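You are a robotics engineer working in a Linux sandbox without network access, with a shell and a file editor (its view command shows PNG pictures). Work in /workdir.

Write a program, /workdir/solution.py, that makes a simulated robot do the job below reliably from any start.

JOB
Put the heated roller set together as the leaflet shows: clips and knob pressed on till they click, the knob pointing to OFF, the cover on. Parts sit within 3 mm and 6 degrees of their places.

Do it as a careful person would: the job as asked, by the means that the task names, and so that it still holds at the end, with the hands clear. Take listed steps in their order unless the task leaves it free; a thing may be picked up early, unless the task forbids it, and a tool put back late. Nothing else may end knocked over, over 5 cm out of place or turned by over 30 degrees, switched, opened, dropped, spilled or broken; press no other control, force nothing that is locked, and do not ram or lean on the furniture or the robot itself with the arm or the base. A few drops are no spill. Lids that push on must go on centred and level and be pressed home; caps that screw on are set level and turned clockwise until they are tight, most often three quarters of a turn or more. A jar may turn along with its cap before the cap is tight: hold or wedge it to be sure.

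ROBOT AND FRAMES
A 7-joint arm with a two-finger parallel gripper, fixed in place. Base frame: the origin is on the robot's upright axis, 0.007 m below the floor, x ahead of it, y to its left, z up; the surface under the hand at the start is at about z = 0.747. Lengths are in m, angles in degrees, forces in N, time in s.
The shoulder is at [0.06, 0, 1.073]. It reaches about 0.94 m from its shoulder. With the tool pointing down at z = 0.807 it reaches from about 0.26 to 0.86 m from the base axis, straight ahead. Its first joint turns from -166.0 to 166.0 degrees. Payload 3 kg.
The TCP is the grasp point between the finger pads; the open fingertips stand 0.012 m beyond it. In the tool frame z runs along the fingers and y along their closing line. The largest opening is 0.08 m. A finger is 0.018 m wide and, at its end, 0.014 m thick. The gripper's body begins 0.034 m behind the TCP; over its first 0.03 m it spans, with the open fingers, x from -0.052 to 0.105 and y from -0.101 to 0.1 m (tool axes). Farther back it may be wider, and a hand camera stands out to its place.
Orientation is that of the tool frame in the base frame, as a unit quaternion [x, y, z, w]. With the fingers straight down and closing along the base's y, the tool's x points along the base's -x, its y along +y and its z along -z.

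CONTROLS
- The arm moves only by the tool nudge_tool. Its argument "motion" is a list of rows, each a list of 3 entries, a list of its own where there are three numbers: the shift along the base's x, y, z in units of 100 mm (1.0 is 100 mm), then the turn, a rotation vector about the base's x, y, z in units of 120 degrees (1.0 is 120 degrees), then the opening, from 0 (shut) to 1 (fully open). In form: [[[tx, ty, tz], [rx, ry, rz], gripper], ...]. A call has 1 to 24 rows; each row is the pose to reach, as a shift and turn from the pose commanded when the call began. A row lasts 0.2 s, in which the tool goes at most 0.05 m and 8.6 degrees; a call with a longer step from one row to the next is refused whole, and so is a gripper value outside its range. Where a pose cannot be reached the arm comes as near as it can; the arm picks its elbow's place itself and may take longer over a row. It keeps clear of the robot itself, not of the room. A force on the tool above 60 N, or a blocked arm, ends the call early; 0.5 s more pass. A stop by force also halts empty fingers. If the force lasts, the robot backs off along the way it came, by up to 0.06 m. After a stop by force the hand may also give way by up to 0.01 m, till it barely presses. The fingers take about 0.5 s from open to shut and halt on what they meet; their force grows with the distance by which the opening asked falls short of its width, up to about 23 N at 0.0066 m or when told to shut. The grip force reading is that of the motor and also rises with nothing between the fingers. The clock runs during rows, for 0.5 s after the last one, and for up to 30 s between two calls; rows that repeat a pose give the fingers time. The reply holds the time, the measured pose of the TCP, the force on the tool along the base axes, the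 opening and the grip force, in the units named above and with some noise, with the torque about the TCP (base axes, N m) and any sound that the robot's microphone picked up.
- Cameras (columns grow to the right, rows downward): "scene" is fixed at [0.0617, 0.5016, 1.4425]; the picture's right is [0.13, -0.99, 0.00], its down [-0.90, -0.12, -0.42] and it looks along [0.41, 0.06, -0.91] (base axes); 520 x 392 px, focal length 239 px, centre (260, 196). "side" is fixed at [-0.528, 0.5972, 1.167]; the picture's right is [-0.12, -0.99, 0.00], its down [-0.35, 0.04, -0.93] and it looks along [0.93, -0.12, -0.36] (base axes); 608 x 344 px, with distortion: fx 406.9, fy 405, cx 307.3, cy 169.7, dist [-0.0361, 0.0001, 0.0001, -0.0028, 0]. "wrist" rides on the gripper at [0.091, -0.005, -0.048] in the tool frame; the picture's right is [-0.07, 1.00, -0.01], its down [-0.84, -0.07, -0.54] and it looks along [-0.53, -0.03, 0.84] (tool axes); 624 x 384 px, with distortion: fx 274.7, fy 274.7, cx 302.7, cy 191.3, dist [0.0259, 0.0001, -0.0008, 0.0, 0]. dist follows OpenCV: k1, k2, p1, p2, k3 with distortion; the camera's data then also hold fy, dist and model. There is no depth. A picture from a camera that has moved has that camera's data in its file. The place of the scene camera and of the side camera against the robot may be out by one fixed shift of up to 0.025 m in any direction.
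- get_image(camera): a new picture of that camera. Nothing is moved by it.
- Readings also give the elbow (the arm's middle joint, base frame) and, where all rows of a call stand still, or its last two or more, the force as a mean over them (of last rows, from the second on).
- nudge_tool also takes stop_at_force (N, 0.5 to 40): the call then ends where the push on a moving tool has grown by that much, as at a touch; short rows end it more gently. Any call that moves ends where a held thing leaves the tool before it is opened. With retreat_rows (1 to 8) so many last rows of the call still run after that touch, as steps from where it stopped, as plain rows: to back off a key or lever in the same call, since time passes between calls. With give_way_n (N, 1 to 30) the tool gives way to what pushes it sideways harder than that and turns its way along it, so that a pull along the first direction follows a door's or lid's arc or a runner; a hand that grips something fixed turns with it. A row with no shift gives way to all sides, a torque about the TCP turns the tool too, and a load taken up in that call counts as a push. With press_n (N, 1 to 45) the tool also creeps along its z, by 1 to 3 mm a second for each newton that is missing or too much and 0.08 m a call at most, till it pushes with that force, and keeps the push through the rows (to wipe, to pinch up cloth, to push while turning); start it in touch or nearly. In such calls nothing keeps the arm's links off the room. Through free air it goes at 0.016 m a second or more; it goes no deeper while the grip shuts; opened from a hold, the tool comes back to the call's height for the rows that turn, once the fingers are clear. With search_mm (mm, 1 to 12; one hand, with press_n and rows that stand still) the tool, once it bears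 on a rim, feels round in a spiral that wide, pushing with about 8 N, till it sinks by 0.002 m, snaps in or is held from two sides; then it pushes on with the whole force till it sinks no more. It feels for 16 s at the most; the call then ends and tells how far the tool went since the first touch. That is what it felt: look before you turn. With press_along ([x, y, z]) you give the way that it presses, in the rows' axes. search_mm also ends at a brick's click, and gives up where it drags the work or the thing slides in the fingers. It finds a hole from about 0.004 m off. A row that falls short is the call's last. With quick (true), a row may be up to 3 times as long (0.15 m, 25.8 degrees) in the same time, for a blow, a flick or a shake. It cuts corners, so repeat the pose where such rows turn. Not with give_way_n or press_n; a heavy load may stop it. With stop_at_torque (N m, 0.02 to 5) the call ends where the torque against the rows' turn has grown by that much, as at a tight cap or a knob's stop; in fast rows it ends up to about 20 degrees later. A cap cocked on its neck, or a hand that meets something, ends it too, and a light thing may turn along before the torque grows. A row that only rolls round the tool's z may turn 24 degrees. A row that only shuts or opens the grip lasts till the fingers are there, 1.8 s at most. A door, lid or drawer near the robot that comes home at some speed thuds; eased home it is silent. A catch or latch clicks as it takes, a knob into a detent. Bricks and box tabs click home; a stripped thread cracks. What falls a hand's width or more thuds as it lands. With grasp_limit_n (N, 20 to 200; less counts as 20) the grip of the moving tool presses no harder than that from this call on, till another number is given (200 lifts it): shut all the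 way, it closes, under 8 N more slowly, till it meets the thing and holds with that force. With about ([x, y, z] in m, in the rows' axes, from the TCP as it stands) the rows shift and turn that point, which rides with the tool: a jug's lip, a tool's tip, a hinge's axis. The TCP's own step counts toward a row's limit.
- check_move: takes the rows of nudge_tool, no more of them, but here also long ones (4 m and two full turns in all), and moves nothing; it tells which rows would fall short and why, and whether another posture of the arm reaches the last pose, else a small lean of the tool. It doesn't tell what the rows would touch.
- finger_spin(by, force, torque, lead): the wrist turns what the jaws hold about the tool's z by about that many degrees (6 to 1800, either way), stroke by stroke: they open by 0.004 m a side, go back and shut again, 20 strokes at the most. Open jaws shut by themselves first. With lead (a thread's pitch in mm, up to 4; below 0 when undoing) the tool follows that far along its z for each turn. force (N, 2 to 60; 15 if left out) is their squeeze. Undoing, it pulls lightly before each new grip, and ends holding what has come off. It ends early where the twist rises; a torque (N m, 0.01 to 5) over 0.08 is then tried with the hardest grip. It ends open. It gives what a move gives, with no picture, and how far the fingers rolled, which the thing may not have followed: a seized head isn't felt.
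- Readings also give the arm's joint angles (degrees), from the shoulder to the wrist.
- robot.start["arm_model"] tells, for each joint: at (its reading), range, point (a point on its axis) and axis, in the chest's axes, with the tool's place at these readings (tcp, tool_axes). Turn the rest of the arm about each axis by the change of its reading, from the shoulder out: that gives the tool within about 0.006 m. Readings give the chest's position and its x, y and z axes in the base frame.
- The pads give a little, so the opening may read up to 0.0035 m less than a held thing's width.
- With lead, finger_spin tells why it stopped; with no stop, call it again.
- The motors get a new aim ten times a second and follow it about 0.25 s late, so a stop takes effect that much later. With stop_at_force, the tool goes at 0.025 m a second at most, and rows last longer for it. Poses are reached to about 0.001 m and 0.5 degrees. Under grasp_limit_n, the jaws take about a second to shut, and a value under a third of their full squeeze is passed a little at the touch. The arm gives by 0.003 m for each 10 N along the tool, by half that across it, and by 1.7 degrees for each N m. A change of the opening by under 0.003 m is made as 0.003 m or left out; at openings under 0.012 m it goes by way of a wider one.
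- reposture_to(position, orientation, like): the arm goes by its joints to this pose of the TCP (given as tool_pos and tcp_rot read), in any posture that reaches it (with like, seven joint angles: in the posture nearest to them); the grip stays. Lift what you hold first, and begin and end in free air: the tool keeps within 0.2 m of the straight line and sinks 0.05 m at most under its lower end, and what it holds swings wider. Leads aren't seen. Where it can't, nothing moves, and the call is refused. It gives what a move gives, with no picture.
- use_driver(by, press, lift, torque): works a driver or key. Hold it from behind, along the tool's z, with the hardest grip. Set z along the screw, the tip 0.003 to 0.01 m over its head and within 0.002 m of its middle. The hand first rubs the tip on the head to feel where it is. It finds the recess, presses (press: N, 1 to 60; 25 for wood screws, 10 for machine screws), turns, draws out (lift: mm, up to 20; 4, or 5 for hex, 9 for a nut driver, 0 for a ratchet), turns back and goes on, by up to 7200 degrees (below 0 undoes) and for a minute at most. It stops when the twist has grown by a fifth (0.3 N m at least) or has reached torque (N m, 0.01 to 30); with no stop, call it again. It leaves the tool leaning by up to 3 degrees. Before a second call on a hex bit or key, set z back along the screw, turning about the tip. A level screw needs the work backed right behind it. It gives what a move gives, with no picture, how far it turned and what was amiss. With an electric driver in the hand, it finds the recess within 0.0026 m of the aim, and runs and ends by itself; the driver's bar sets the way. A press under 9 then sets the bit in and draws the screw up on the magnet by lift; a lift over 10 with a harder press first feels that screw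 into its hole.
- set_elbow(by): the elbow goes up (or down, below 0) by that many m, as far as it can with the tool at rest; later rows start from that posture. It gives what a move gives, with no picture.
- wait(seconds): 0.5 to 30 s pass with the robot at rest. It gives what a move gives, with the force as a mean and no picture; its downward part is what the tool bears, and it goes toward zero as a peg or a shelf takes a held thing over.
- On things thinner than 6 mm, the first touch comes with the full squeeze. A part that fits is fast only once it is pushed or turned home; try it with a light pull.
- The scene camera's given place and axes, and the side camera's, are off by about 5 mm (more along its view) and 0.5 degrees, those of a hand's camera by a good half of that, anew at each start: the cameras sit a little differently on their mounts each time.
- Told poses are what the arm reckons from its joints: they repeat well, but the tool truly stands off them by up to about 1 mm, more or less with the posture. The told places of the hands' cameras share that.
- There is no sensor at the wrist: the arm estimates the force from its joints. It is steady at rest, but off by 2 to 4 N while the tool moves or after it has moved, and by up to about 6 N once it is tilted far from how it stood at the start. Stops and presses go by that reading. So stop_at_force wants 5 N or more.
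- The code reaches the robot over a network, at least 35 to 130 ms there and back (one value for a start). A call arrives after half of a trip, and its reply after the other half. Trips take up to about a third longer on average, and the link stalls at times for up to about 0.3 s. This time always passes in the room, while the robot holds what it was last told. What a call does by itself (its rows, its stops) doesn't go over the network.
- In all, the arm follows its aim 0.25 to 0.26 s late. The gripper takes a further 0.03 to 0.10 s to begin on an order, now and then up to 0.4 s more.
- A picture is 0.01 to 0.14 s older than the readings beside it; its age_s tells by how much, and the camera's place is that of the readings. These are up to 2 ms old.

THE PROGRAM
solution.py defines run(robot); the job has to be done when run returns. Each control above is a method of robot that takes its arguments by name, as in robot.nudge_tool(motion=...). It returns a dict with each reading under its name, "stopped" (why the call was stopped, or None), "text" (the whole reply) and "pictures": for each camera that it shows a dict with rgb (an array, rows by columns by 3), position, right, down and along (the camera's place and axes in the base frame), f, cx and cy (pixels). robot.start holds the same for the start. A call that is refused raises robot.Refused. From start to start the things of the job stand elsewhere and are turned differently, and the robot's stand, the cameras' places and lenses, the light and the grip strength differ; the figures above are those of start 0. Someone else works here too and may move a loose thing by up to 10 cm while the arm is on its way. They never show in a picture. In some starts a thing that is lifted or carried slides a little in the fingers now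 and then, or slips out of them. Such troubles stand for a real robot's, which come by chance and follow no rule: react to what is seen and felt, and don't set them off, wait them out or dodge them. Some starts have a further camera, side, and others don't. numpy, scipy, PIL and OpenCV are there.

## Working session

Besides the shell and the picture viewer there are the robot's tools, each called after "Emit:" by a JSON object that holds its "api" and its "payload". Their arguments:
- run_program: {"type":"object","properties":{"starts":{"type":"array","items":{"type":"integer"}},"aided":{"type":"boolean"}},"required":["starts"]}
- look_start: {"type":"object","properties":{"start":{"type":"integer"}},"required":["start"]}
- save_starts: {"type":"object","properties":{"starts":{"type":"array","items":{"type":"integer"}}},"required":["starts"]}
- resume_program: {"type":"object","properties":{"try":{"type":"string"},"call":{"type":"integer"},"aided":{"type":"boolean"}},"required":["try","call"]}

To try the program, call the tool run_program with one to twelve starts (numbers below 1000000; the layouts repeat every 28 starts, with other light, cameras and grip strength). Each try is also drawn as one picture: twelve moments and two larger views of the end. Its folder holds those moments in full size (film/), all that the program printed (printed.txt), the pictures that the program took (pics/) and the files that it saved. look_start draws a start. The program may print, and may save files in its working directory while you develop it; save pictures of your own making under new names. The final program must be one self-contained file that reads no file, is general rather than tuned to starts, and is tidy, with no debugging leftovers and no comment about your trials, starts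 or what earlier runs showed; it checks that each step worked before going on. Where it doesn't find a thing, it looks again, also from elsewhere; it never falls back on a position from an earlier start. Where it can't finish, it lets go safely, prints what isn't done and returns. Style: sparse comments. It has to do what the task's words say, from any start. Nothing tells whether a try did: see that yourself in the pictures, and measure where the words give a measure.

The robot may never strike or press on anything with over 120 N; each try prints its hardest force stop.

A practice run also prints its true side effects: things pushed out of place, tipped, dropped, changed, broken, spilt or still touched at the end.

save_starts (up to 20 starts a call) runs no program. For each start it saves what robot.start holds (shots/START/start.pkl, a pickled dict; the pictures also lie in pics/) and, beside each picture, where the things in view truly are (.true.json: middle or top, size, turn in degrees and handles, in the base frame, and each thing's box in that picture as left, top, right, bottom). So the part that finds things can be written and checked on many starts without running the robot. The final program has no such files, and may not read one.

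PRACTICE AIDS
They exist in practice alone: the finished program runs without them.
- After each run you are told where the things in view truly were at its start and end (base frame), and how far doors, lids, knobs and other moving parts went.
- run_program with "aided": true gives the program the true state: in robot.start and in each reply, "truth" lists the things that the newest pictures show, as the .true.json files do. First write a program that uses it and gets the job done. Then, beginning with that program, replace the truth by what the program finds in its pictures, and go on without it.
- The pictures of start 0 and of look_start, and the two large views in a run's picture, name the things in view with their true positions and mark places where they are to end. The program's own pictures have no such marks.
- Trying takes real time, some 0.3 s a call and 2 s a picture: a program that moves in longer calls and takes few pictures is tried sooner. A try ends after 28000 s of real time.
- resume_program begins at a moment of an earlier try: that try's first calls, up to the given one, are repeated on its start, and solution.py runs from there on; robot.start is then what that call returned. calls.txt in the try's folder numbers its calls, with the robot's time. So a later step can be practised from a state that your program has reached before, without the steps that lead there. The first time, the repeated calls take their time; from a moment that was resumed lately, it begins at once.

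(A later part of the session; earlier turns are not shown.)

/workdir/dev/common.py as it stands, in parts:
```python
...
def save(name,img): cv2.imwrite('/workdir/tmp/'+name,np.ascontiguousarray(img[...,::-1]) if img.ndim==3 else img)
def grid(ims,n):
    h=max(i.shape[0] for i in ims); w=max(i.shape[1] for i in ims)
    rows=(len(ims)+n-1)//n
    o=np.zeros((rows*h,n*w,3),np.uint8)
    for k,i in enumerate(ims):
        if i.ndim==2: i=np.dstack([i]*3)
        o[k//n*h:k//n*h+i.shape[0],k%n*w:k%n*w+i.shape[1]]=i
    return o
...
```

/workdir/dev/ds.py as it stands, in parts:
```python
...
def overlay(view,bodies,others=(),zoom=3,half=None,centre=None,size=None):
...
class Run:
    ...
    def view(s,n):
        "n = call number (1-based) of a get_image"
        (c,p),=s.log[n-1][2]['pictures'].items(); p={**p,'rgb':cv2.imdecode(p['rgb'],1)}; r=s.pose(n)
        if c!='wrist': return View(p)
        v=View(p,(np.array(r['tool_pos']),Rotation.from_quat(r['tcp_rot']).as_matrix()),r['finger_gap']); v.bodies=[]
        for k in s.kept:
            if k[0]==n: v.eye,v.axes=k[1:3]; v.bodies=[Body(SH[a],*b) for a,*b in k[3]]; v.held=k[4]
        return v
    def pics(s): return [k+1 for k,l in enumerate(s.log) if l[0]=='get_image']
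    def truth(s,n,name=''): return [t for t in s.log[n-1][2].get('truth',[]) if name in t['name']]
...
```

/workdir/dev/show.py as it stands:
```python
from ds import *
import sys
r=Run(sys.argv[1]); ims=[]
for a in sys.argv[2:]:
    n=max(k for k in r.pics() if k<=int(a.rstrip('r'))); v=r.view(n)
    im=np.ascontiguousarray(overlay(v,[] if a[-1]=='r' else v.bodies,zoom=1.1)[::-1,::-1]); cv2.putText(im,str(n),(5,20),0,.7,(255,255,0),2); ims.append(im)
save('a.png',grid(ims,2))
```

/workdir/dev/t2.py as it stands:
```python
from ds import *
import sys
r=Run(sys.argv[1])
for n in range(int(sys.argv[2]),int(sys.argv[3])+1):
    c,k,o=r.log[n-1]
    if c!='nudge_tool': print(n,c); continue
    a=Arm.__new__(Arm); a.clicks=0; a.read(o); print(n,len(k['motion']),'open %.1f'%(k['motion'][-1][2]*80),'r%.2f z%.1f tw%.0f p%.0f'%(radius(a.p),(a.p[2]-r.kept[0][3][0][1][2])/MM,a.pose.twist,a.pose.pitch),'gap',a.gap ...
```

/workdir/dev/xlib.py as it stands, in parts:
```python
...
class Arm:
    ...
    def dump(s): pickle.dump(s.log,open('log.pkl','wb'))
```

Emit:
{"api": "run_program", "payload": {"starts": [0,1,5,6,9,53,55,45,46,47,54,14], "aided": true}}

```text
start 0: the program ran to its end; ended at 1094 s after 650 calls; force stops 0; side effects: none; picture: runs/018_start0/film.png
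truly, at the start (base frame, m): plum roller base middle [0.366, 0.461, 0.786], turned 44.0 degrees; pink set roller middle [0.123, 0.466, 0.777], turned -63.0 degrees; blue set roller middle [0.32, 0.669, 0.777], turned 110.0 degrees; pink set roller middle [0.08, 0.799, 0.777], turned -110.0 degrees; pink set roller middle [-0.029, 0.602, 0.777], turned -28.0 degrees; yellow set roller middle [0.328, 0.78, 0.777], turned 163.0 degrees; blue set roller middle [0.272, 0.713, 0.777], turned -19.0 degrees; yellow set roller middle [0.287, 0.319, 0.777], turned -119.0 degrees; blue set roller middle [0.005, 0.705, 0.777], turned 57.0 degrees; yellow set roller middle [0.128, 0.556, 0.777], turned -111.0 degrees; clear roller cover middle [0.673, 0.299, 0.796], turned -6.0 degrees; teal claw clip middle [0.448, 0.191, 0.757], turned -116.0 degrees; teal claw clip middle [0.472, 0.26, 0.757], turned -139.0 degrees; teal claw clip middle [0.623, 0.158, 0.757], turned -144.0 degrees; teal claw clip middle [0.579, 0.092, 0.757], turned 163.0 degrees; cream heat knob middle [0.606, 0.494, 0.755], turned -18.0 degrees
truly, at the end (base frame, m): plum roller base middle [0.366, 0.461, 0.786], turned 44.0 degrees; pink set roller middle [0.39, 0.558, 0.814], turned 89.0 degrees; blue set roller middle [0.401, 0.491, 0.814], turned 123.0 degrees; pink set roller middle [0.349, 0.519, 0.814], turned -141.0 degrees; pink set roller middle [0.268, 0.439, 0.814], turned -59.0 degrees; yellow set roller middle [0.302, 0.396, 0.814], turned -162.0 degrees; blue set roller middle [0.309, 0.479, 0.814], turned -20.0 degrees; yellow set roller middle [0.434, 0.524, 0.814], turned 156.0 degrees; blue set roller middle [0.335, 0.428, 0.814], turned 60.0 degrees; yellow set roller middle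 [0.368, 0.459, 0.814], turned -142.0 degrees; clear roller cover middle [0.479, 0.438, 0.841], turned -13.0 degrees; teal claw clip middle [0.407, 0.408, 0.793], turned 44.0 degrees; teal claw clip middle [0.438, 0.438, 0.793], turned -135.0 degrees; teal claw clip middle [0.376, 0.378, 0.793], turned 44.0 degrees; teal claw clip middle [0.345, 0.348, 0.793], turned -136.0 degrees; cream heat knob middle [0.479, 0.48, 0.786], turned 44.0 degrees
Stopped because no cover was found. Not put on: 1 x cover.

start 1: the program ran to its end; ended at 336 s after 179 calls; force stops 0; side effects: none; picture: runs/018_start1/film.png
truly, at the start (base frame, m): plum roller base middle [0.428, 0.421, 0.776], turned -33.0 degrees; pink set roller middle [0.412, 0.759, 0.768], turned 25.0 degrees; blue set roller middle [0.174, 0.425, 0.768], turned -64.0 degrees; pink set roller middle [0.469, 0.571, 0.768], turned -16.0 degrees; pink set roller middle [0.222, 0.727, 0.768], turned 117.0 degrees; yellow set roller middle [0.175, 0.574, 0.768], turned 102.0 degrees; blue set roller middle [0.564, 0.486, 0.768], turned -16.0 degrees; yellow set roller middle [0.314, 0.314, 0.768], turned 152.0 degrees; blue set roller middle [0.219, 0.476, 0.768], turned -164.0 degrees; yellow set roller middle [0.389, 0.636, 0.768], turned 178.0 degrees; clear roller cover middle [0.736, 0.002, 0.786], turned -85.0 degrees; teal claw clip middle [0.438, 0.226, 0.748], turned -148.0 degrees; teal claw clip middle [0.556, 0.063, 0.748], turned -129.0 degrees; teal claw clip middle [0.468, 0.119, 0.748], turned -100.0 degrees; teal claw clip middle [0.602, 0.301, 0.748], turned -152.0 degrees; cream heat knob middle [0.267, 0.302, 0.746], turned -120.0 degrees
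truly, at the end (base frame, m): plum roller base middle [0.428, 0.421, 0.776], turned -33.0 degrees; pink set roller middle [0.412, 0.759, 0.768], turned 25.0 degrees; blue set roller middle [0.174, 0.425, 0.768], turned -64.0 degrees; pink set roller middle [0.512, 0.554, 0.756], turned -33.0 degrees; pink set roller middle [0.222, 0.727, 0.768], turned 117.0 degrees; yellow set roller middle [0.175, 0.574, 0.768], turned 102.0 degrees; blue set roller middle [0.564, 0.486, 0.768], turned -16.0 degrees; yellow set roller middle [0.314, 0.314, 0.768], turned 152.0 degrees; blue set roller middle [0.219, 0.476, 0.768], turned -164.0 degrees; yellow set roller middle [0.389, 0.636, 0.768], turned 178.0 degrees; clear roller cover middle [0.736, 0.002, 0.786], turned -85.0 degrees; teal claw clip middle [0.438, 0.226, 0.748], turned -148.0 degrees; teal claw clip middle [0.556, 0.063, 0.748], turned -129.0 degrees; teal claw clip middle [0.468, 0.119, 0.748], turned -100.0 degrees; teal claw clip middle [0.602, 0.301, 0.748], turned -152.0 degrees; cream heat knob middle [0.267, 0.302, 0.746], turned -120.0 degrees
Stopped because the pink roller could not be put on: the part could not be gripped. Not put on: 3 x pink roller, 3 x blue roller, 3 x yellow roller, 4 x clip, 1 x knob, 1 x cover.

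start 5: the program ran to its end; ended at 733 s after 472 calls; force stops 0; side effects: none; picture: runs/018_start5/film.png
truly, at the start (base frame, m): plum roller base middle [0.588, 0.111, 0.775], turned -89.0 degrees; pink set roller middle [0.608, 0.543, 0.767], turned 76.0 degrees; blue set roller middle [0.439, 0.301, 0.767], turned 89.0 degrees; pink set roller middle [0.432, 0.438, 0.767], turned 141.0 degrees; pink set roller middle [0.391, 0.332, 0.767], turned -47.0 degrees; yellow set roller middle [0.669, 0.307, 0.767], turned 86.0 degrees; blue set roller middle [0.425, 0.548, 0.767], turned 51.0 degrees; yellow set roller middle [0.584, 0.396, 0.767], turned -45.0 degrees; blue set roller middle [0.399, 0.157, 0.767], turned 177.0 degrees; yellow set roller middle [0.61, 0.34, 0.767], turned -64.0 degrees; clear roller cover middle [0.672, -0.099, 0.786], turned 9.0 degrees; teal claw clip middle [0.356, 0.196, 0.746], turned 92.0 degrees; teal claw clip middle [0.48, -0.076, 0.746], turned -92.0 degrees; teal claw clip middle [0.635, -0.342, 0.746], turned 132.0 degrees; teal claw clip middle [0.564, -0.334, 0.746], turned 38.0 degrees; cream heat knob middle [0.428, -0.108, 0.744], turned -2.0 degrees
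truly, at the end (base frame, m): plum roller base middle [0.588, 0.111, 0.775], turned -89.0 degrees; pink set roller middle [0.644, 0.025, 0.804], turned 61.0 degrees; blue set roller middle [0.586, 0.158, 0.804], turned 59.0 degrees; pink set roller middle [0.642, 0.082, 0.804], turned 98.0 degrees; pink set roller middle [0.641, 0.198, 0.804], turned -106.0 degrees; yellow set roller middle [0.585, 0.204, 0.804], turned 88.0 degrees; blue set roller middle [0.587, 0.064, 0.804], turned -23.0 degrees; yellow set roller middle [0.588, 0.018, 0.804], turned -59.0 degrees; blue set roller middle [0.642, 0.14, 0.804], turned 179.0 degrees; yellow set roller middle [0.586, 0.11, 0.804], turned -3.0 degrees; clear roller cover middle [0.615, 0.111, 0.815], turned 91.0 degrees; teal claw clip middle [0.52, 0.162, 0.783], turned 90.0 degrees; teal claw clip middle [0.52, 0.205, 0.783], turned 91.0 degrees; teal claw clip middle [0.521, 0.074, 0.783], turned 92.0 degrees; teal claw clip middle [0.521, 0.118, 0.783], turned -89.0 degrees; cream heat knob middle [0.524, 0.015, 0.776], turned -91.0 degrees
The roller set is put together.

start 6: the program ran to its end; ended at 1215 s after 680 calls; force stops 0; side effects: none; picture: runs/018_start6/film.png
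truly, at the start (base frame, m): plum roller base middle [0.544, 0.378, 0.785], turned 150.0 degrees; pink set roller middle [0.127, 0.695, 0.777], turned -29.0 degrees; blue set roller middle [0.113, 0.623, 0.777], turned 27.0 degrees; pink set roller middle [0.251, 0.492, 0.777], turned -9.0 degrees; pink set roller middle [0.184, 0.552, 0.777], turned 3.0 degrees; yellow set roller middle [0.304, 0.575, 0.777], turned 27.0 degrees; blue set roller middle [0.239, 0.626, 0.777], turned 77.0 degrees; yellow set roller middle [0.367, 0.269, 0.777], turned 119.0 degrees; blue set roller middle [0.256, 0.691, 0.777], turned -48.0 degrees; yellow set roller middle [0.3, 0.823, 0.777], turned -94.0 degrees; clear roller cover middle [0.722, 0.105, 0.795], turned 116.0 degrees; teal claw clip middle [0.469, 0.068, 0.758], turned -31.0 degrees; teal claw clip middle [0.482, 0.214, 0.758], turned -77.0 degrees; teal claw clip middle [0.614, -0.065, 0.758], turned 90.0 degrees; teal claw clip middle [0.419, 0.192, 0.758], turned 107.0 degrees; cream heat knob middle [0.346, 0.332, 0.756], turned 67.0 degrees
truly, at the end (base frame, m): plum roller base middle [0.564, 0.413, 0.785], turned 165.0 degrees; pink set roller middle [0.471, 0.384, 0.812], turned -14.0 degrees; blue set roller middle [0.577, 0.357, 0.812], turned 18.0 degrees; pink set roller middle [0.63, 0.344, 0.812], turned -26.0 degrees; pink set roller middle [0.524, 0.37, 0.812], turned -12.0 degrees; yellow set roller middle [0.564, 0.414, 0.812], turned -39.0 degrees; blue set roller middle [0.607, 0.403, 0.812], turned 61.0 degrees; yellow set roller middle [0.649, 0.392, 0.812], turned 86.0 degrees; blue set roller middle [0.521, 0.425, 0.812], turned -61.0 degrees; yellow set roller middle [0.478,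 0.436, 0.812], turned 146.0 degrees; clear roller cover middle [0.683, 0.371, 0.849], turned 137.0 degrees; teal claw clip middle [0.547, 0.483, 0.792], turned 165.0 degrees; teal claw clip middle [0.667, 0.452, 0.792], turned -15.0 degrees; teal claw clip middle [0.587, 0.473, 0.792], turned 165.0 degrees; teal claw clip middle [0.626, 0.462, 0.795], turned -16.0 degrees; cream heat knob middle [0.492, 0.495, 0.786], turned 164.0 degrees
Stopped because the cover could not be put on: there is no safe way to take it. Not put on: 1 x cover.

start 9: the program ran to its end; ended at 1072 s after 676 calls; force stops 0; side effects: none; picture: runs/018_start9/film.png
truly, at the start (base frame, m): plum roller base middle [0.293, 0.546, 0.778], turned -13.0 degrees; pink set roller middle [0.036, 0.52, 0.77], turned 167.0 degrees; blue set roller middle [0.042, 0.672, 0.77], turned 38.0 degrees; pink set roller middle [0.119, 0.716, 0.77], turned 130.0 degrees; pink set roller middle [0.105, 0.629, 0.77], turned 86.0 degrees; yellow set roller middle [0.18, 0.379, 0.77], turned 149.0 degrees; blue set roller middle [0.374, 0.306, 0.77], turned 9.0 degrees; yellow set roller middle [-0.035, 0.597, 0.77], turned 154.0 degrees; blue set roller middle [-0.136, 0.512, 0.77], turned 148.0 degrees; yellow set roller middle [0.206, 0.34, 0.77], turned 147.0 degrees; clear roller cover middle [0.678, 0.54, 0.788], turned 33.0 degrees; teal claw clip middle [0.503, 0.616, 0.751], turned 64.0 degrees; teal claw clip middle [0.557, 0.348, 0.751], turned 82.0 degrees; teal claw clip middle [0.445, 0.291, 0.751], turned -42.0 degrees; teal claw clip middle [0.252, 0.413, 0.751], turned -114.0 degrees; cream heat knob middle [0.492, 0.436, 0.749], turned 56.0 degrees
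truly, at the end (base frame, m): plum roller base middle [0.293, 0.546, 0.778], turned -13.0 degrees; pink set roller middle [0.225, 0.612, 0.805], turned 138.0 degrees; blue set roller middle [0.278, 0.601, 0.805], turned 56.0 degrees; pink set roller middle [0.33, 0.589, 0.805], turned 159.0 degrees; pink set roller middle [0.383, 0.577, 0.805], turned 61.0 degrees; yellow set roller middle [0.378, 0.526, 0.805], turned 78.0 degrees; blue set roller middle [0.335, 0.535, 0.805], turned 5.0 degrees; yellow set roller middle [0.207, 0.563, 0.805], turned 67.0 degrees; blue set roller middle [0.249, 0.554, 0.805], turned 121.0 degrees; yellow set roller middle [0.292, 0.544, 0.805], turned 74.0 degrees; clear roller cover middle [0.298, 0.57, 0.816], turned 167.0 degrees; teal claw clip middle [0.232, 0.495, 0.785], turned 168.0 degrees; teal claw clip middle [0.192, 0.504, 0.785], turned 168.0 degrees; teal claw clip middle [0.272, 0.486, 0.785], turned 167.0 degrees; teal claw clip middle [0.312, 0.477, 0.785], turned 166.0 degrees; cream heat knob middle [0.367, 0.467, 0.779], turned -13.0 degrees
The roller set is put together.

start 53: the program ran to its end; ended at 940 s after 607 calls; force stops 53, the hardest at 93 N; side effects: none; picture: runs/018_start53/film.png
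truly, at the start (base frame, m): plum roller base middle [0.46, 0.358, 0.778], turned -165.0 degrees; pink set roller middle [0.14, 0.588, 0.769], turned 6.0 degrees; blue set roller middle [0.081, 0.695, 0.769], turned -49.0 degrees; pink set roller middle [0.202, 0.672, 0.769], turned -37.0 degrees; pink set roller middle [0.134, 0.701, 0.769], turned 146.0 degrees; yellow set roller middle [0.18, 0.504, 0.769], turned 146.0 degrees; blue set roller middle [0.298, 0.834, 0.769], turned 155.0 degrees; yellow set roller middle [0.259, 0.803, 0.769], turned -4.0 degrees; blue set roller middle [0.238, 0.574, 0.769], turned 102.0 degrees; yellow set roller middle [0.218, 0.399, 0.769], turned 40.0 degrees; clear roller cover middle [0.789, 0.325, 0.788], turned 71.0 degrees; teal claw clip middle [0.32, 0.494, 0.749], turned 33.0 degrees; teal claw clip middle [0.632, 0.083, 0.749], turned -18.0 degrees; teal claw clip middle [0.511, 0.15, 0.749], turned -177.0 degrees; teal claw clip middle [0.673, -0.025, 0.749], turned -114.0 degrees; cream heat knob middle [0.625, 0.162, 0.747], turned 78.0 degrees
truly, at the end (base frame, m): plum roller base middle [0.46, 0.359, 0.778], turned -165.0 degrees; pink set roller middle [0.555, 0.33, 0.805], turned -55.0 degrees; blue set roller middle [0.415, 0.349, 0.805], turned -79.0 degrees; pink set roller middle [0.447, 0.301, 0.805], turned -78.0 degrees; pink set roller middle [0.391, 0.286, 0.805], turned 57.0 degrees; yellow set roller middle [0.459, 0.36, 0.805], turned 103.0 degrees; blue set roller middle [0.502, 0.315, 0.805], turned 155.0 degrees; yellow set roller middle [0.37, 0.336, 0.805], turned -92.0 degrees; blue set roller middle [0.504, 0.372, 0.805], turned 30.0 degrees; yellow set roller middle [0.549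, 0.384, 0.805], turned 11.0 degrees; clear roller cover middle [0.624, 0.121, 0.787], turned 32.0 degrees; teal claw clip middle [0.533, 0.447, 0.785], turned -165.0 degrees; teal claw clip middle [0.45, 0.425, 0.785], turned -165.0 degrees; teal claw clip middle [0.492, 0.436, 0.785], turned -166.0 degrees; teal claw clip middle [0.409, 0.414, 0.785], turned 15.0 degrees; cream heat knob middle [0.353, 0.397, 0.778], turned -164.0 degrees
Stopped because the cover could not be put on: the arm did not get through. Not put on: 1 x cover.

start 55: the program ran to its end; ended at 1700 s after 776 calls; force stops 0; side effects: none; picture: runs/018_start55/film.png
truly, at the start (base frame, m): plum roller base middle [0.552, 0.338, 0.78], turned -42.0 degrees; pink set roller middle [0.262, 0.66, 0.772], turned -72.0 degrees; blue set roller middle [0.324, 0.475, 0.772], turned -58.0 degrees; pink set roller middle [0.396, 0.218, 0.772], turned 162.0 degrees; pink set roller middle [0.583, 0.544, 0.772], turned -54.0 degrees; yellow set roller middle [0.396, 0.406, 0.772], turned -11.0 degrees; blue set roller middle [0.449, 0.672, 0.772], turned -167.0 degrees; yellow set roller middle [0.64, 0.463, 0.772], turned -123.0 degrees; blue set roller middle [0.462, 0.516, 0.772], turned -125.0 degrees; yellow set roller middle [0.377, 0.65, 0.772], turned 80.0 degrees; clear roller cover middle [0.76, 0.052, 0.79], turned 20.0 degrees; teal claw clip middle [0.33, 0.315, 0.752], turned 65.0 degrees; teal claw clip middle [0.655, 0.182, 0.752], turned 45.0 degrees; teal claw clip middle [0.465, 0.167, 0.752], turned 94.0 degrees; teal claw clip middle [0.757, -0.177, 0.752], turned 177.0 degrees; cream heat knob middle [0.561, 0.13, 0.75], turned -20.0 degrees
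truly, at the end (base frame, m): plum roller base middle [0.552, 0.338, 0.78], turned -42.0 degrees; pink set roller middle [0.524, 0.432, 0.807], turned -99.0 degrees; blue set roller middle [0.584, 0.306, 0.807], turned -84.0 degrees; pink set roller middle [0.649, 0.321, 0.807], turned 151.0 degrees; pink set roller middle [0.608, 0.359, 0.807], turned -20.0 degrees; yellow set roller middle [0.551, 0.337, 0.807], turned -97.0 degrees; blue set roller middle [0.517, 0.367, 0.807], turned 167.0 degrees; yellow set roller middle [0.619, 0.277, 0.807], turned 136.0 degrees; blue set roller middle [0.566, 0.395, 0.807], turned -106.0 degrees; yellow set roller middle [0.484, 0.397, 0.807], turned -7.0 degrees; clear roller cover middle [0.76, 0.052, 0.79], turned 20.0 degrees; teal claw clip middle [0.472, 0.323, 0.787], turned -42.0 degrees; teal claw clip middle [0.503, 0.295, 0.787], turned -41.0 degrees; teal claw clip middle [0.535, 0.267, 0.787], turned 138.0 degrees; teal claw clip middle [0.441, 0.351, 0.787], turned -42.0 degrees; cream heat knob middle [0.141, 0.088, 0.054], turned -107.0 degrees
Stopped because the knob could not be put on: there is no safe way to take it. Not put on: 1 x knob, 1 x cover.

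start 45: the program ran to its end; ended at 1048 s after 630 calls; force stops 0; side effects: none; picture: runs/018_start45/film.png
truly, at the start (base frame, m): plum roller base middle [0.353, 0.527, 0.779], turned 73.0 degrees; pink set roller middle [0.079, 0.608, 0.771], turned -33.0 degrees; blue set roller middle [0.024, 0.748, 0.771], turned -123.0 degrees; pink set roller middle [0.277, 0.334, 0.771], turned 83.0 degrees; pink set roller middle [0.21, 0.339, 0.771], turned 160.0 degrees; yellow set roller middle [0.123, 0.683, 0.771], turned 15.0 degrees; blue set roller middle [0.203, 0.629, 0.771], turned -105.0 degrees; yellow set roller middle [0.136, 0.374, 0.771], turned 110.0 degrees; blue set roller middle [0.223, 0.711, 0.771], turned 92.0 degrees; yellow set roller middle [0.182, 0.41, 0.771], turned 115.0 degrees; clear roller cover middle [0.706, 0.363, 0.789], turned -123.0 degrees; teal claw clip middle [0.528, 0.51, 0.752], turned -20.0 degrees; teal claw clip middle [0.612, 0.507, 0.752], turned -85.0 degrees; teal claw clip middle [0.666, 0.091, 0.752], turned 79.0 degrees; teal claw clip middle [0.469, 0.489, 0.752], turned -93.0 degrees; cream heat knob middle [0.485, 0.4, 0.749], turned -48.0 degrees
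truly, at the end (base frame, m): plum roller base middle [0.353, 0.527, 0.779], turned 73.0 degrees; pink set roller middle [0.312, 0.568, 0.806], turned -49.0 degrees; blue set roller middle [0.341, 0.484, 0.806], turned 130.0 degrees; pink set roller middle [0.327, 0.621, 0.806], turned 127.0 degrees; pink set roller middle [0.28, 0.463, 0.806], turned -68.0 degrees; yellow set roller middle [0.355, 0.527, 0.806], turned 13.0 degrees; blue set roller middle [0.367, 0.569, 0.806], turned -76.0 degrees; yellow set roller middle [0.33, 0.441, 0.806], turned 124.0 degrees; blue set roller middle [0.296, 0.516, 0.806], turned 91.0 degrees; yellow set roller middle [0.38, 0.612, 0.806], turned 52.0 degrees; clear roller cover middle [0.604, 0.378, 0.788], turned -132.0 degrees; teal claw clip middle [0.425, 0.542, 0.786], turned 74.0 degrees; teal claw clip middle [0.413, 0.502, 0.786], turned 73.0 degrees; teal claw clip middle [0.389, 0.422, 0.786], turned -106.0 degrees; teal claw clip middle [0.401, 0.462, 0.786], turned -106.0 degrees; cream heat knob middle [0.439, 0.597, 0.78], turned 73.0 degrees
Stopped because no cover was found. Not put on: 1 x cover.

start 46: the program ran to its end; ended at 1228 s after 671 calls; force stops 0; side effects: none; picture: runs/018_start46/film.png
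truly, at the start (base frame, m): plum roller base middle [0.421, 0.498, 0.771], turned -8.0 degrees; pink set roller middle [0.338, 0.736, 0.763], turned -178.0 degrees; blue set roller middle [0.236, 0.622, 0.763], turned 156.0 degrees; pink set roller middle [0.099, 0.557, 0.763], turned 79.0 degrees; pink set roller middle [0.193, 0.703, 0.763], turned -157.0 degrees; yellow set roller middle [0.197, 0.529, 0.763], turned 17.0 degrees; blue set roller middle [0.076, 0.449, 0.763], turned -112.0 degrees; yellow set roller middle [0.021, 0.485, 0.763], turned -142.0 degrees; blue set roller middle [-0.055, 0.57, 0.763], turned 116.0 degrees; yellow set roller middle [0.067, 0.641, 0.763], turned -94.0 degrees; clear roller cover middle [0.736, 0.293, 0.782], turned 148.0 degrees; teal claw clip middle [0.476, 0.136, 0.742], turned 5.0 degrees; teal claw clip middle [0.564, 0.169, 0.742], turned 163.0 degrees; teal claw clip middle [0.67, 0.085, 0.742], turned 25.0 degrees; teal claw clip middle [0.503, 0.27, 0.742], turned 55.0 degrees; cream heat knob middle [0.299, 0.344, 0.74], turned 122.0 degrees
truly, at the end (base frame, m): plum roller base middle [0.423, 0.488, 0.771], turned -13.0 degrees; pink set roller middle [0.52, 0.522, 0.8], turned 71.0 degrees; blue set roller middle [0.407, 0.547, 0.8], turned 99.0 degrees; pink set roller middle [0.35, 0.56, 0.8], turned 52.0 degrees; pink set roller middle [0.464, 0.535, 0.8], turned 121.0 degrees; yellow set roller middle [0.514, 0.466, 0.8], turned 51.0 degrees; blue set roller middle [0.469, 0.476, 0.8], turned -135.0 degrees; yellow set roller middle [0.332, 0.507, 0.8], turned 131.0 degrees; blue set roller middle [0.377, 0.497, 0.8], turned 74.0 degrees; yellow set roller middle [0.423, 0.487, 0.8], turned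 179.0 degrees; clear roller cover middle [0.55, 0.401, 0.807], turned 159.0 degrees; teal claw clip middle [0.358, 0.434, 0.779], turned 167.0 degrees; teal claw clip middle [0.401, 0.424, 0.779], turned -12.0 degrees; teal claw clip middle [0.315, 0.444, 0.779], turned -13.0 degrees; teal claw clip middle [0.444, 0.415, 0.78], turned -15.0 degrees; cream heat knob middle [0.502, 0.403, 0.772], turned -13.0 degrees
Stopped because the cover could not be put on: the part is not where it was. Not put on: 1 x cover.

start 47: the program ran to its end; ended at 1348 s after 629 calls; force stops 0; side effects: none; picture: runs/018_start47/film.png
truly, at the start (base frame, m): plum roller base middle [0.406, 0.52, 0.778], turned -50.0 degrees; pink set roller middle [-0.01, 0.815, 0.77], turned 77.0 degrees; blue set roller middle [0.023, 0.549, 0.77], turned 86.0 degrees; pink set roller middle [0.203, 0.547, 0.77], turned -94.0 degrees; pink set roller middle [0.193, 0.431, 0.77], turned -32.0 degrees; yellow set roller middle [0.161, 0.617, 0.77], turned 154.0 degrees; blue set roller middle [0.415, 0.302, 0.77], turned 13.0 degrees; yellow set roller middle [0.219, 0.714, 0.77], turned -133.0 degrees; blue set roller middle [0.174, 0.838, 0.77], turned 66.0 degrees; yellow set roller middle [0.028, 0.713, 0.77], turned -159.0 degrees; clear roller cover middle [0.699, 0.244, 0.788], turned 84.0 degrees; teal claw clip middle [0.606, 0.522, 0.749], turned 14.0 degrees; teal claw clip middle [0.533, 0.147, 0.749], turned -116.0 degrees; teal claw clip middle [0.339, 0.326, 0.749], turned -73.0 degrees; teal claw clip middle [0.425, 0.224, 0.749], turned -49.0 degrees; cream heat knob middle [0.301, 0.694, 0.747], turned -68.0 degrees
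truly, at the end (base frame, m): plum roller base middle [0.405, 0.524, 0.778], turned -51.0 degrees; pink set roller middle [0.5, 0.49, 0.806], turned 69.0 degrees; blue set roller middle [0.432, 0.487, 0.806], turned 5.0 degrees; pink set roller middle [0.393, 0.624, 0.806], turned -100.0 degrees; pink set roller middle [0.465, 0.534, 0.806], turned -54.0 degrees; yellow set roller middle [0.346, 0.594, 0.806], turned 42.0 degrees; blue set roller middle [0.428, 0.58, 0.806], turned 39.0 degrees; yellow set roller middle [0.403, 0.522, 0.806], turned -36.0 degrees; blue set roller middle [0.375, 0.559, 0.806], turned 59.0 degrees; yellow set roller middle [0.461, 0.451, 0.806], turned 165.0 degrees; clear roller cover middle [0.699, 0.244, 0.788], turned 84.0 degrees; teal claw clip middle [0.293, 0.556, 0.785], turned 129.0 degrees; teal claw clip middle [0.348, 0.488, 0.785], turned -51.0 degrees; teal claw clip middle [0.322, 0.521, 0.785], turned 129.0 degrees; teal claw clip middle [0.324, 0.559, 0.788], turned 21.0 degrees; cream heat knob middle [0.301, 0.694, 0.747], turned -68.0 degrees
Stopped because the clip could not be put on: the part could not be gripped. Not put on: 1 x clip, 1 x knob, 1 x cover.

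start 54: the program ran to its end; ended at 1059 s after 631 calls; force stops 0; side effects: none; picture: runs/018_start54/film.png
truly, at the start (base frame, m): plum roller base middle [0.483, 0.354, 0.767], turned -46.0 degrees; pink set roller middle [0.32, 0.318, 0.76], turned 46.0 degrees; blue set roller middle [0.197, 0.514, 0.76], turned -108.0 degrees; pink set roller middle [0.08, 0.552, 0.76], turned -150.0 degrees; pink set roller middle [0.254, 0.457, 0.76], turned -71.0 degrees; yellow set roller middle [0.349, 0.212, 0.76], turned -125.0 degrees; blue set roller middle [0.236, 0.275, 0.76], turned -142.0 degrees; yellow set roller middle [0.31, 0.561, 0.76], turned 64.0 degrees; blue set roller middle [0.373, 0.752, 0.76], turned -112.0 degrees; yellow set roller middle [0.295, 0.265, 0.76], turned 168.0 degrees; clear roller cover middle [0.756, 0.034, 0.777], turned -106.0 degrees; teal claw clip middle [0.442, 0.158, 0.74], turned -25.0 degrees; teal claw clip middle [0.469, 0.002, 0.74], turned -92.0 degrees; teal claw clip middle [0.641, 0.184, 0.74], turned 111.0 degrees; teal claw clip middle [0.376, 0.256, 0.74], turned 113.0 degrees; cream heat knob middle [0.485, 0.106, 0.738], turned -58.0 degrees
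truly, at the end (base frame, m): plum roller base middle [0.482, 0.353, 0.767], turned -46.0 degrees; pink set roller middle [0.574, 0.33, 0.794], turned 15.0 degrees; blue set roller middle [0.511, 0.32, 0.794], turned -154.0 degrees; pink set roller middle [0.462, 0.448, 0.794], turned 179.0 degrees; pink set roller middle [0.537, 0.369, 0.794], turned -73.0 degrees; yellow set roller middle [0.541, 0.288, 0.794], turned -97.0 degrees; blue set roller middle [0.5, 0.408, 0.794], turned -99.0 degrees; yellow set roller middle [0.481, 0.352, 0.794], turned -35.0 degrees; blue set roller middle [0.45, 0.384, 0.794], turned -127.0 degrees; yellow set roller middle [0.42, 0.416, 0.794], turned 92.0 degrees; clear roller cover middle [0.743, 0.222, 0.776], turned -104.0 degrees; teal claw clip middle [0.402, 0.345, 0.775], turned -46.0 degrees; teal claw clip middle [0.43, 0.315, 0.775], turned -48.0 degrees; teal claw clip middle [0.374, 0.375, 0.775], turned 134.0 degrees; teal claw clip middle [0.459, 0.285, 0.775], turned 135.0 degrees; cream heat knob middle [0.499, 0.246, 0.768], turned -49.0 degrees
Stopped because the cover could not be put on: there is no safe way to take it. Not put on: 1 x cover.

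start 14: the program ran to its end; ended at 1275 s after 663 calls; force stops 0; side effects: none; picture: runs/018_start14/film.png
truly, at the start (base frame, m): plum roller base middle [0.511, 0.485, 0.776], turned 173.0 degrees; pink set roller middle [0.224, 0.676, 0.768], turned -127.0 degrees; blue set roller middle [0.191, 0.44, 0.768], turned -88.0 degrees; pink set roller middle [0.11, 0.839, 0.768], turned -143.0 degrees; pink set roller middle [0.059, 0.73, 0.768], turned -94.0 degrees; yellow set roller middle [0.123, 0.586, 0.768], turned 28.0 degrees; blue set roller middle [0.306, 0.787, 0.768], turned -160.0 degrees; yellow set roller middle [0.266, 0.353, 0.768], turned 137.0 degrees; blue set roller middle [0.357, 0.623, 0.768], turned 172.0 degrees; yellow set roller middle [0.344, 0.52, 0.768], turned -86.0 degrees; clear roller cover middle [0.782, 0.278, 0.786], turned 142.0 degrees; teal claw clip middle [0.45, 0.297, 0.748], turned -135.0 degrees; teal claw clip middle [0.407, 0.239, 0.748], turned 83.0 degrees; teal claw clip middle [0.333, 0.332, 0.748], turned -127.0 degrees; teal claw clip middle [0.748, 0.124, 0.748], turned 23.0 degrees; cream heat knob middle [0.557, 0.152, 0.746], turned -26.0 degrees
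truly, at the end (base frame, m): plum roller base middle [0.512, 0.485, 0.776], turned 173.0 degrees; pink set roller middle [0.587, 0.425, 0.803], turned -164.0 degrees; blue set roller middle [0.533, 0.431, 0.803], turned -140.0 degrees; pink set roller middle [0.423, 0.445, 0.803], turned 105.0 degrees; pink set roller middle [0.479, 0.438, 0.803], turned -136.0 degrees; yellow set roller middle [0.424, 0.497, 0.803], turned 52.0 degrees; blue set roller middle [0.467, 0.493, 0.803], turned 178.0 degrees; yellow set roller middle [0.511, 0.488, 0.803], turned 85.0 degrees; blue set roller middle [0.555, 0.482, 0.803], turned 163.0 degrees; yellow set roller middle [0.6, 0.477, 0.803], turned -132.0 degrees; clear roller cover middle [0.56, 0.382, 0.829], turned 155.0 degrees; teal claw clip middle [0.609, 0.539, 0.783], turned -7.0 degrees; teal claw clip middle [0.527, 0.549, 0.783], turned 173.0 degrees; teal claw clip middle [0.568, 0.544, 0.783], turned -7.0 degrees; teal claw clip middle [0.485, 0.553, 0.783], turned -7.0 degrees; cream heat knob middle [0.428, 0.558, 0.776], turned 174.0 degrees
Stopped because no cover was found. Not put on: 1 x cover.
```

```bash
cd /workdir/dev; cp -r src src_018; for s in 53 45 54; do echo == $s; awk '/DROPPED cover/{p=1} p' ../runs/018_start$s/notes.txt | grep -v 'base lost' | cut -c1-170 | head -14; done; python show.py 018_start53 470r 607r 2>&1 | tail -1
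```

```text
== 53
511 DROPPED cover 0.556 0.331 0.953
511 SETBACK cover hook
518 found cover 1.78 B(0.5692 0.3789 0.7881 t0 y74)
520 lost cover 0.23 0.52 B(0.5692 0.3789 0.7881 t0 y74)
525 SETBACK cover there is no safe way to take it
534 found cover 2 B(0.5324 0.2865 0.7881 t0 y76)
535 plan cover B(0.5324 0.2865 0.7881 t0 y76) P(r0.55 az31 z0.834 tw44 p0) 5 0 15 P(r0.53 az39 z0.864 tw-24 p-0) None
536 halt None [9.5 -1.7 29.4] [9.5 -11.9 55.3]
537 halt stopped in row 1: the force on the tool passed its limit at 93 N (the readings are from af [12.4 -1.3 34.5] [3.9 -1.2 4.5]
538 halt stopped in row 1: the force on the tool passed its limit at 74 N (the readings are from af [10.6 0.5 33.7] [-0.4 -2.0 9.3]
538 SETBACK cover the arm did not get through
539 plan cover B(0.5324 0.2865 0.7881 t0 y76) P(r0.55 az31 z0.834 tw44 p0) 5 0 15 P(r0.53 az39 z0.864 tw-24 p-0) None
540 halt stopped in row 1: the force on the tool passed its limit at 67 N (the readings are from af [10.2 4.0 33.6] [0.3 -0.3 10.4]
541 halt stopped in row 1: the force on the tool passed its limit at 70 N (the readings are from af [11.5 2.8 33.4] [0.3 -0.7 9.8]
== 45
577 DROPPED cover 0.481 0.469 0.952
577 SETBACK cover hook
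586 above cover [0.3 0.6 0.8] 0.23 0 B(0.2975 0.5490 0.7683 t41 y-39)
586 above cover [0.3 0.5 0.8] 0.73 0 B(0.3006 0.4820 0.7810 t49 y11)
586 above cover [0.3 0.5 0.8] 0.91 0 B(0.3237 0.4491 0.7864 t114 y-99)
586 above cover [0.3 0.6 0.8] 0.23 0 B(0.3389 0.6345 0.7620 t28 y-50)
586 above cover [0.4 0.5 0.8] 0.66 0 B(0.3595 0.4937 0.7449 t32 y70)
612 above cover [0.3 0.6 0.8] 0.5 0 B(0.3341 0.6457 0.7575 t70 y55)
612 above cover [0.3 0.5 0.8] 0.82 0 B(0.2927 0.4775 0.7082 t78 y46)
612 above cover [0.3 0.6 0.8] 0.18 0 B(0.3092 0.5547 0.7434 t28 y1)
612 above cover [0.4 0.6 0.9] 0.58 0 B(0.3662 0.5622 0.7984 t84 y62)
612 above cover [0.3 0.5 0.8] 0.49 0 B(0.2795 0.4532 0.7319 t4 y67)
630 real 2338 cpu 519
== 54
477 DROPPED cover 0.534 0.324 0.938
477 SETBACK cover hook
486 above cover [0.5 0.3 0.8] 0.6 0 B(0.5608 0.3123 0.8030 t59 y-128)
486 above cover [0.6 0.3 0.8] 0.5 0 B(0.5601 0.3094 0.7326 t49 y-173)
486 above cover [0.5 0.4 0.8] 0.65 0 B(0.4662 0.4221 0.7495 t37 y-75)
486 above cover [0.4 0.5 0.7] 0.16 0 B(0.4345 0.4762 0.6823 t47 y0)
486 above cover [0.5 0.3 0.8] 0.54 0 B(0.5383 0.3224 0.7906 t34 y-119)
497 found cover 1.73 B(0.5356 0.8268 0.7763 t0 y127)
504 SETBACK cover there is no safe way to take it
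511 SETBACK cover there is no safe way to take it
518 SETBACK cover there is no safe way to take it
525 SETBACK cover there is no safe way to take it
532 SETBACK cover there is no safe way to take it
539 SETBACK cover there is no safe way to take it
```

```bash
cd /workdir/dev; cat > cov.py <<'E'
from ds import *
out=[]; ims=[]
for d in sorted(glob.glob('/workdir/runs/018_*')):
    name=os.path.basename(d); r=Run(name)
    for l in open(d+'/notes.txt'):
        if 'DROPPED cover' not in l: continue
        n=int(l.split()[0]); P=[p for p in r.pics() if p>n and any(K[0]==p for K in r.kept)][:4]
        T=[t for p in P for t in r.truth(p,'cover')]; print(name,P,[(t['centre'],t['tilt'],t['yaw']) for t in T[:1]+T[-1:]])
        out.append((name,P,'cover',T[-1]))
        for p in P[:1]:
            im=np.ascontiguousarray(overlay(r.view(p),[],zoom=.75)[::-1,::-1]); cv2.putText(im,name[4:]+' %d'%p,(5,20),0,.6,(255,255,0),2); ims.append(im)
pickle.dump(out,open('cov.pkl','wb')); save('a.png',grid(ims,3))
E
python cov.py; python t2.py 018_start53 510 538 | cut -c1-120
```

```text
018_start0 [599, 601, 604, 606] [([0.479, 0.438, 0.841], 24, -13.0), ([0.479, 0.438, 0.841], 24, -13.0)]
018_start14 [520, 522, 525, 527] [([0.557, 0.407, 0.846], 31, 142.0), ([0.567, 0.401, 0.843], 29, 141.0)]
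018_start45 [579, 581, 584, 586] [([0.604, 0.378, 0.788], 157, -132.0), ([0.604, 0.378, 0.788], 157, -132.0)]
018_start46 [532, 534, 537, 539] [([0.555, 0.434, 0.808], 11, 171.0), ([0.556, 0.432, 0.808], 11, 171.0)]
018_start53 [513, 515, 518, 520] [([0.55, 0.333, 0.848], 30, 74.0), ([0.55, 0.333, 0.848], 30, 74.0)]
018_start54 [479, 481, 484, 486] [([0.743, 0.222, 0.776], 157, -104.0), ([0.743, 0.222, 0.776], 157, -104.0)]
018_start6 [492, 494, 497, 499] [([0.644, 0.288, 0.843], 29, 117.0), ([0.644, 0.288, 0.843], 29, 117.0)]
018_start9 [618, 620, 623, 625] [([0.428, 0.586, 0.814], 12, 52.0), ([0.428, 0.586, 0.814], 12, 52.0)]
510 12 open 0.0 r0.60 z214.5 tw37 p9 gap 0.0132 [-0.4 -0.3 -1.7] 
511 2 open 80.0 r0.60 z214.2 tw37 p9 gap 0.0798 [-0.1 -0.2  0.2] 
512 8 open 80.0 r0.60 z199.8 tw0 p-10 gap 0.0798 [-1.2 -0.5  1. ] 
513 get_image
514 14 open 80.0 r0.60 z200.2 tw-80 p-10 gap 0.0798 [-1.2  0.5  1.4] 
515 get_image
516 22 open 80.0 r0.60 z200.4 tw73 p-10 gap 0.0798 [-0.9 -1.3  0.3] 
517 2 open 80.0 r0.60 z199.6 tw80 p-10 gap 0.0798 [-1.8 -0.8 -0.4] 
518 get_image
519 14 open 80.0 r0.63 z199.7 tw0 p-10 gap 0.0798 [-0.4 -1.1  0. ] 
520 get_image
521 14 open 80.0 r0.63 z200.7 tw-80 p-10 gap 0.0798 [-1.4 -0.3  0.5] 
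522 get_image
523 22 open 80.0 r0.63 z199.7 tw73 p-10 gap 0.0798 [-1.5 -0.2  0.2] 
524 2 open 80.0 r0.63 z200.0 tw80 p-10 gap 0.0798 [-1.3 -0.3  0. ] 
525 get_image
526 14 open 80.0 r0.64 z199.8 tw-0 p-10 gap 0.0798 [-0.9 -0.3 -0.5] 
527 get_image
528 14 open 80.0 r0.63 z200.1 tw-80 p-10 gap 0.0798 [-1.3  1.5  1.5] 
529 get_image
530 22 open 80.0 r0.63 z199.8 tw73 p-10 gap 0.0798 [-0.8 -0.9  1. ] 
531 2 open 80.0 r0.64 z199.8 tw80 p-10 gap 0.0798 [-0.8  0.2  0.5] 
532 get_image
533 14 open 80.0 r0.63 z200.0 tw165 p-10 gap 0.0798 [-0.2  0.1  0.4] 
534 get_image
535 check_move
536 20 open 80.0 r0.56 z159.4 tw46 p3 gap 0.0788 [  9.5 -11.9  55.3] 
537 1 open 80.0 r0.56 z164.5 tw46 p3 gap 0.0798 [ 3.9 -1.2  4.5]  the force on the tool passed its limit at 
538 1 open 80.0 r0.56 z163.7 tw45 p2 gap 0.0798 [-0.4 -2.   9.3]  the force on the tool passed its limit at 
```

View /workdir/tmp/a.png

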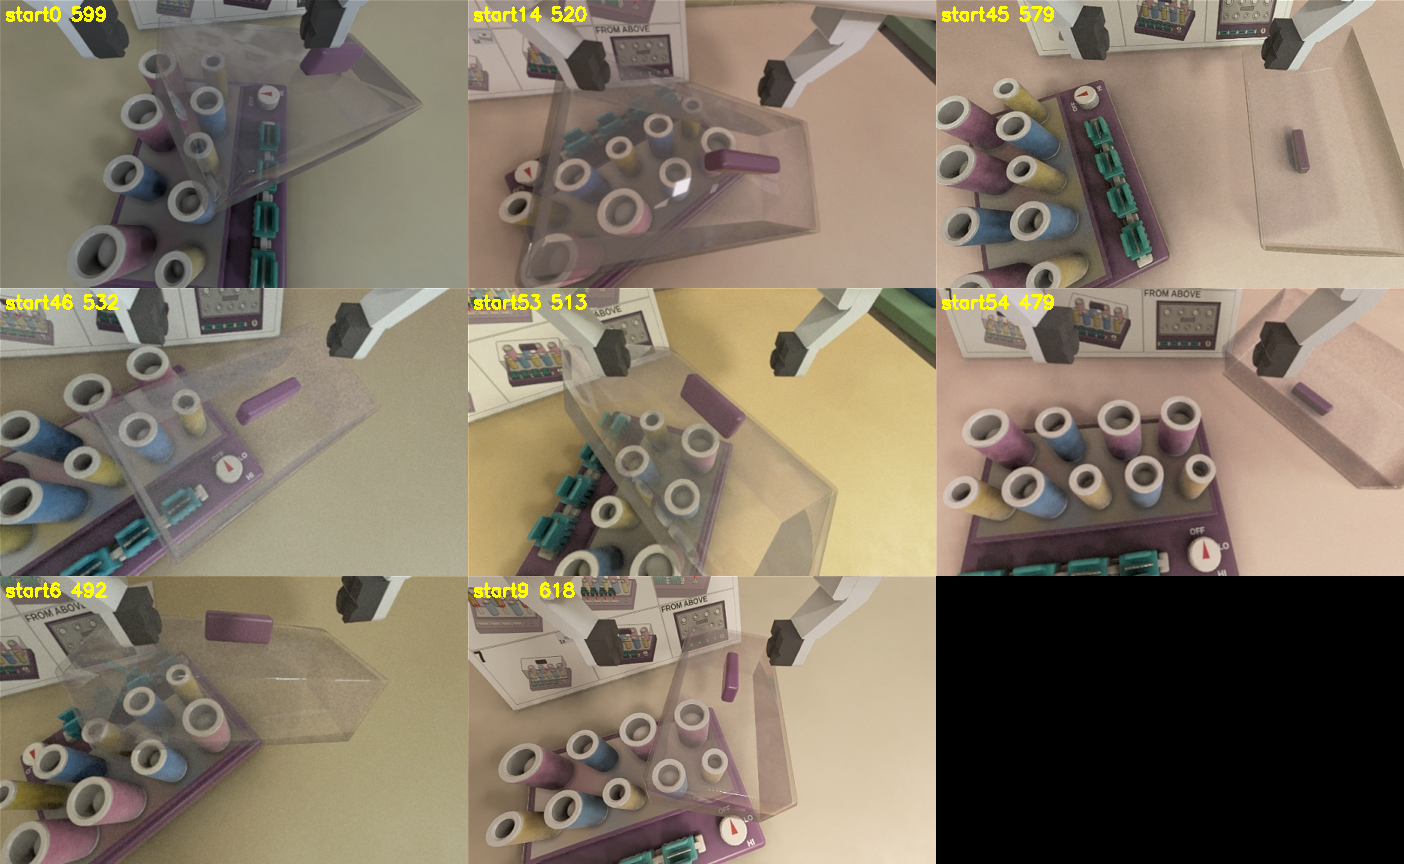

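```bash
cd /workdir/dev; f(){ awk "/DROPPED $2/{p=1} p" ../runs/018_start$1/notes.txt | grep -v -E 'base lost| held ' | sed -E 's/stopped in row [0-9]+: the force on the tool changed by as much as was asked; the commanded po?s?/F/' | cut -c1-150 | head -$3; echo; }; f 1 pink 16; f 47 clip 24; f 55 knob 16
```

```text
37 DROPPED pink roller 0.47 0.484 0.909
37 SETBACK pink roller hook
39 found pink roller 1.76 B(0.4774 0.4929 0.7670 t0 y-0)
40 plan pink roller B(0.4774 0.4929 0.7670 t0 y-0) P(r0.65 az50 z0.790 tw25 p0) 16 0 6 P(r0.63 az42 z0.827 tw15 p0) None
44 halt F [0.1 0.9 8.2] [-1.5 2.0 3.6]
44 SETBACK pink roller the part could not be gripped
45 plan pink roller B(0.4774 0.4929 0.7670 t0 y-0) P(r0.65 az50 z0.790 tw-5 p0) 16 0 6 P(r0.63 az42 z0.827 tw15 p0) None
50 halt F [0.5 0.3 7.9] [-1.5 5.1 2.3]
50 SETBACK pink roller the part could not be gripped
51 plan pink roller B(0.4774 0.4929 0.7670 t0 y-0) P(r0.65 az50 z0.790 tw175 p0) 16 0 8 P(r0.63 az42 z0.827 tw15 p-0) None
55 lost pink roller 0.77 0.47 B(0.4774 0.4929 0.7670 t0 y-0)
55 SETBACK pink roller the part is not where it was
58 found pink roller 1.74 B(0.4735 0.4907 0.7670 t0 y-0)
59 plan pink roller B(0.4735 0.4907 0.7670 t0 y-0) P(r0.64 az50 z0.790 tw100 p0) 16 0 7 P(r0.63 az42 z0.827 tw15 p0) None
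62 halt None [1.1 1.6 18.6] [-5.8 -4.4 35.2]
62 SETBACK pink roller the part could not be gripped

347 DROPPED clip 0.327 0.528 0.894
347 SETBACK clip hook
356 above clip [0.3 0.5 0.8] 1.06 0 B(0.3135 0.5259 0.7778 t112 y144)
356 above clip [0.5 0.5 0.8] 0.56 0 B(0.4667 0.5344 0.8292 t35 y-45)
356 above clip [0.4 0.6 0.8] 0.2 0 B(0.4319 0.5763 0.8056 t14 y43)
356 above clip [0.4 0.5 0.8] 0.13 0 B(0.4396 0.4838 0.7945 t2 y92)
356 above clip [0.4 0.6 0.8] 0.11 0 B(0.3739 0.5490 0.7984 t176 y-8)
382 above clip [0.3 0.5 0.8] 0.9 0 B(0.3250 0.5385 0.7988 t59 y123)
382 found clip 0.9 B(0.3250 0.5385 0.7988 t59 y123)
383 plan clip B(0.3250 0.5385 0.7988 t59 y123) P(r0.60 az64 z0.807 tw-44 p0) 25 30 16 P(r0.55 az83 z0.763 tw-30 p0) 0.419
386 lost clip 0.55 0.55 B(0.3250 0.5385 0.7988 t59 y123)
386 SETBACK clip the part is not where it was
395 above clip [0.3 0.5 0.8] 0.84 0 B(0.3102 0.5396 0.7886 t114 y132)
395 above clip [0.4 0.6 0.8] 0.59 0 B(0.3646 0.5475 0.7916 t166 y-54)
395 above clip [0.4 0.6 0.8] 0.24 0 B(0.4285 0.5753 0.8012 t171 y-134)
395 above clip [0.4 0.5 0.8] 0.66 0 B(0.4274 0.4816 0.7915 t35 y-34)
395 above clip [0.5 0.5 0.8] 0.22 0 B(0.4657 0.5316 0.8220 t16 y-93)
421 above clip [0.4 0.6 0.8] 0.6 0 B(0.3925 0.6207 0.8303 t29 y158)
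421 above clip [0.5 0.5 0.8] 0.59 0 B(0.5007 0.4879 0.8319 t36 y-7)
421 above clip [0.3 0.5 0.8] 0.82 0 B(0.3101 0.5468 0.7916 t135 y-10)
421 above clip [0.4 0.6 0.8] 0.12 0 B(0.3746 0.5551 0.7829 t178 y-75)
421 above clip [0.4 0.6 0.8] 0.19 0 B(0.4261 0.5770 0.8057 t3 y97)
465 plan clip B(0.5325 0.1463 0.7491 t90 y-117) P(r0.49 az17 z0.755 tw-44 p22) 16 0 8 P(r0.47 az32 z0.760 tw0 p-55) -55
470 gripped -0 [-0.6 0.1 0.2] [0.7 -1.3 1.4]

438 DROPPED knob 0.455 0.329 0.876
438 SETBACK knob hook
439 HEARD thud
447 above knob [0.6 0.3 0.8] 0.67 0 B(0.5793 0.3103 0.8202 t85 y-145)
447 above knob [0.5 0.3 0.8] 0.67 0 B(0.5020 0.2957 0.7874 t21 y-40)
447 above knob [0.5 0.4 0.8] 0.13 0 B(0.5149 0.3635 0.7906 t103 y160)
447 above knob [0.5 0.3 0.8] 0.63 0 B(0.5093 0.2905 0.7783 t99 y124)
447 above knob [0.5 0.3 0.8] 0.72 0 B(0.5385 0.2660 0.7830 t44 y-90)
460 found knob 1.73 B(0.8816 0.3280 0.7537 t90 y107)
467 SETBACK knob there is no safe way to take it
471 lost knob 1.05 0.39 B(0.8782 0.3317 0.7537 t90 y120)
474 SETBACK knob there is no safe way to take it
483 above knob [0.6 0.3 0.8] 0.62 0 B(0.5726 0.2984 0.8001 t75 y-28)
483 above knob [0.5 0.3 0.8] 0.15 0 B(0.5173 0.2727 0.7770 t33 y-94)
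483 above knob [0.6 0.3 0.8] 0.69 0 B(0.5578 0.2766 0.7858 t24 y91)
509 above knob [0.5 0.4 0.8] 0.55 0 B(0.5096 0.3527 0.7939 t70 y-29)
```

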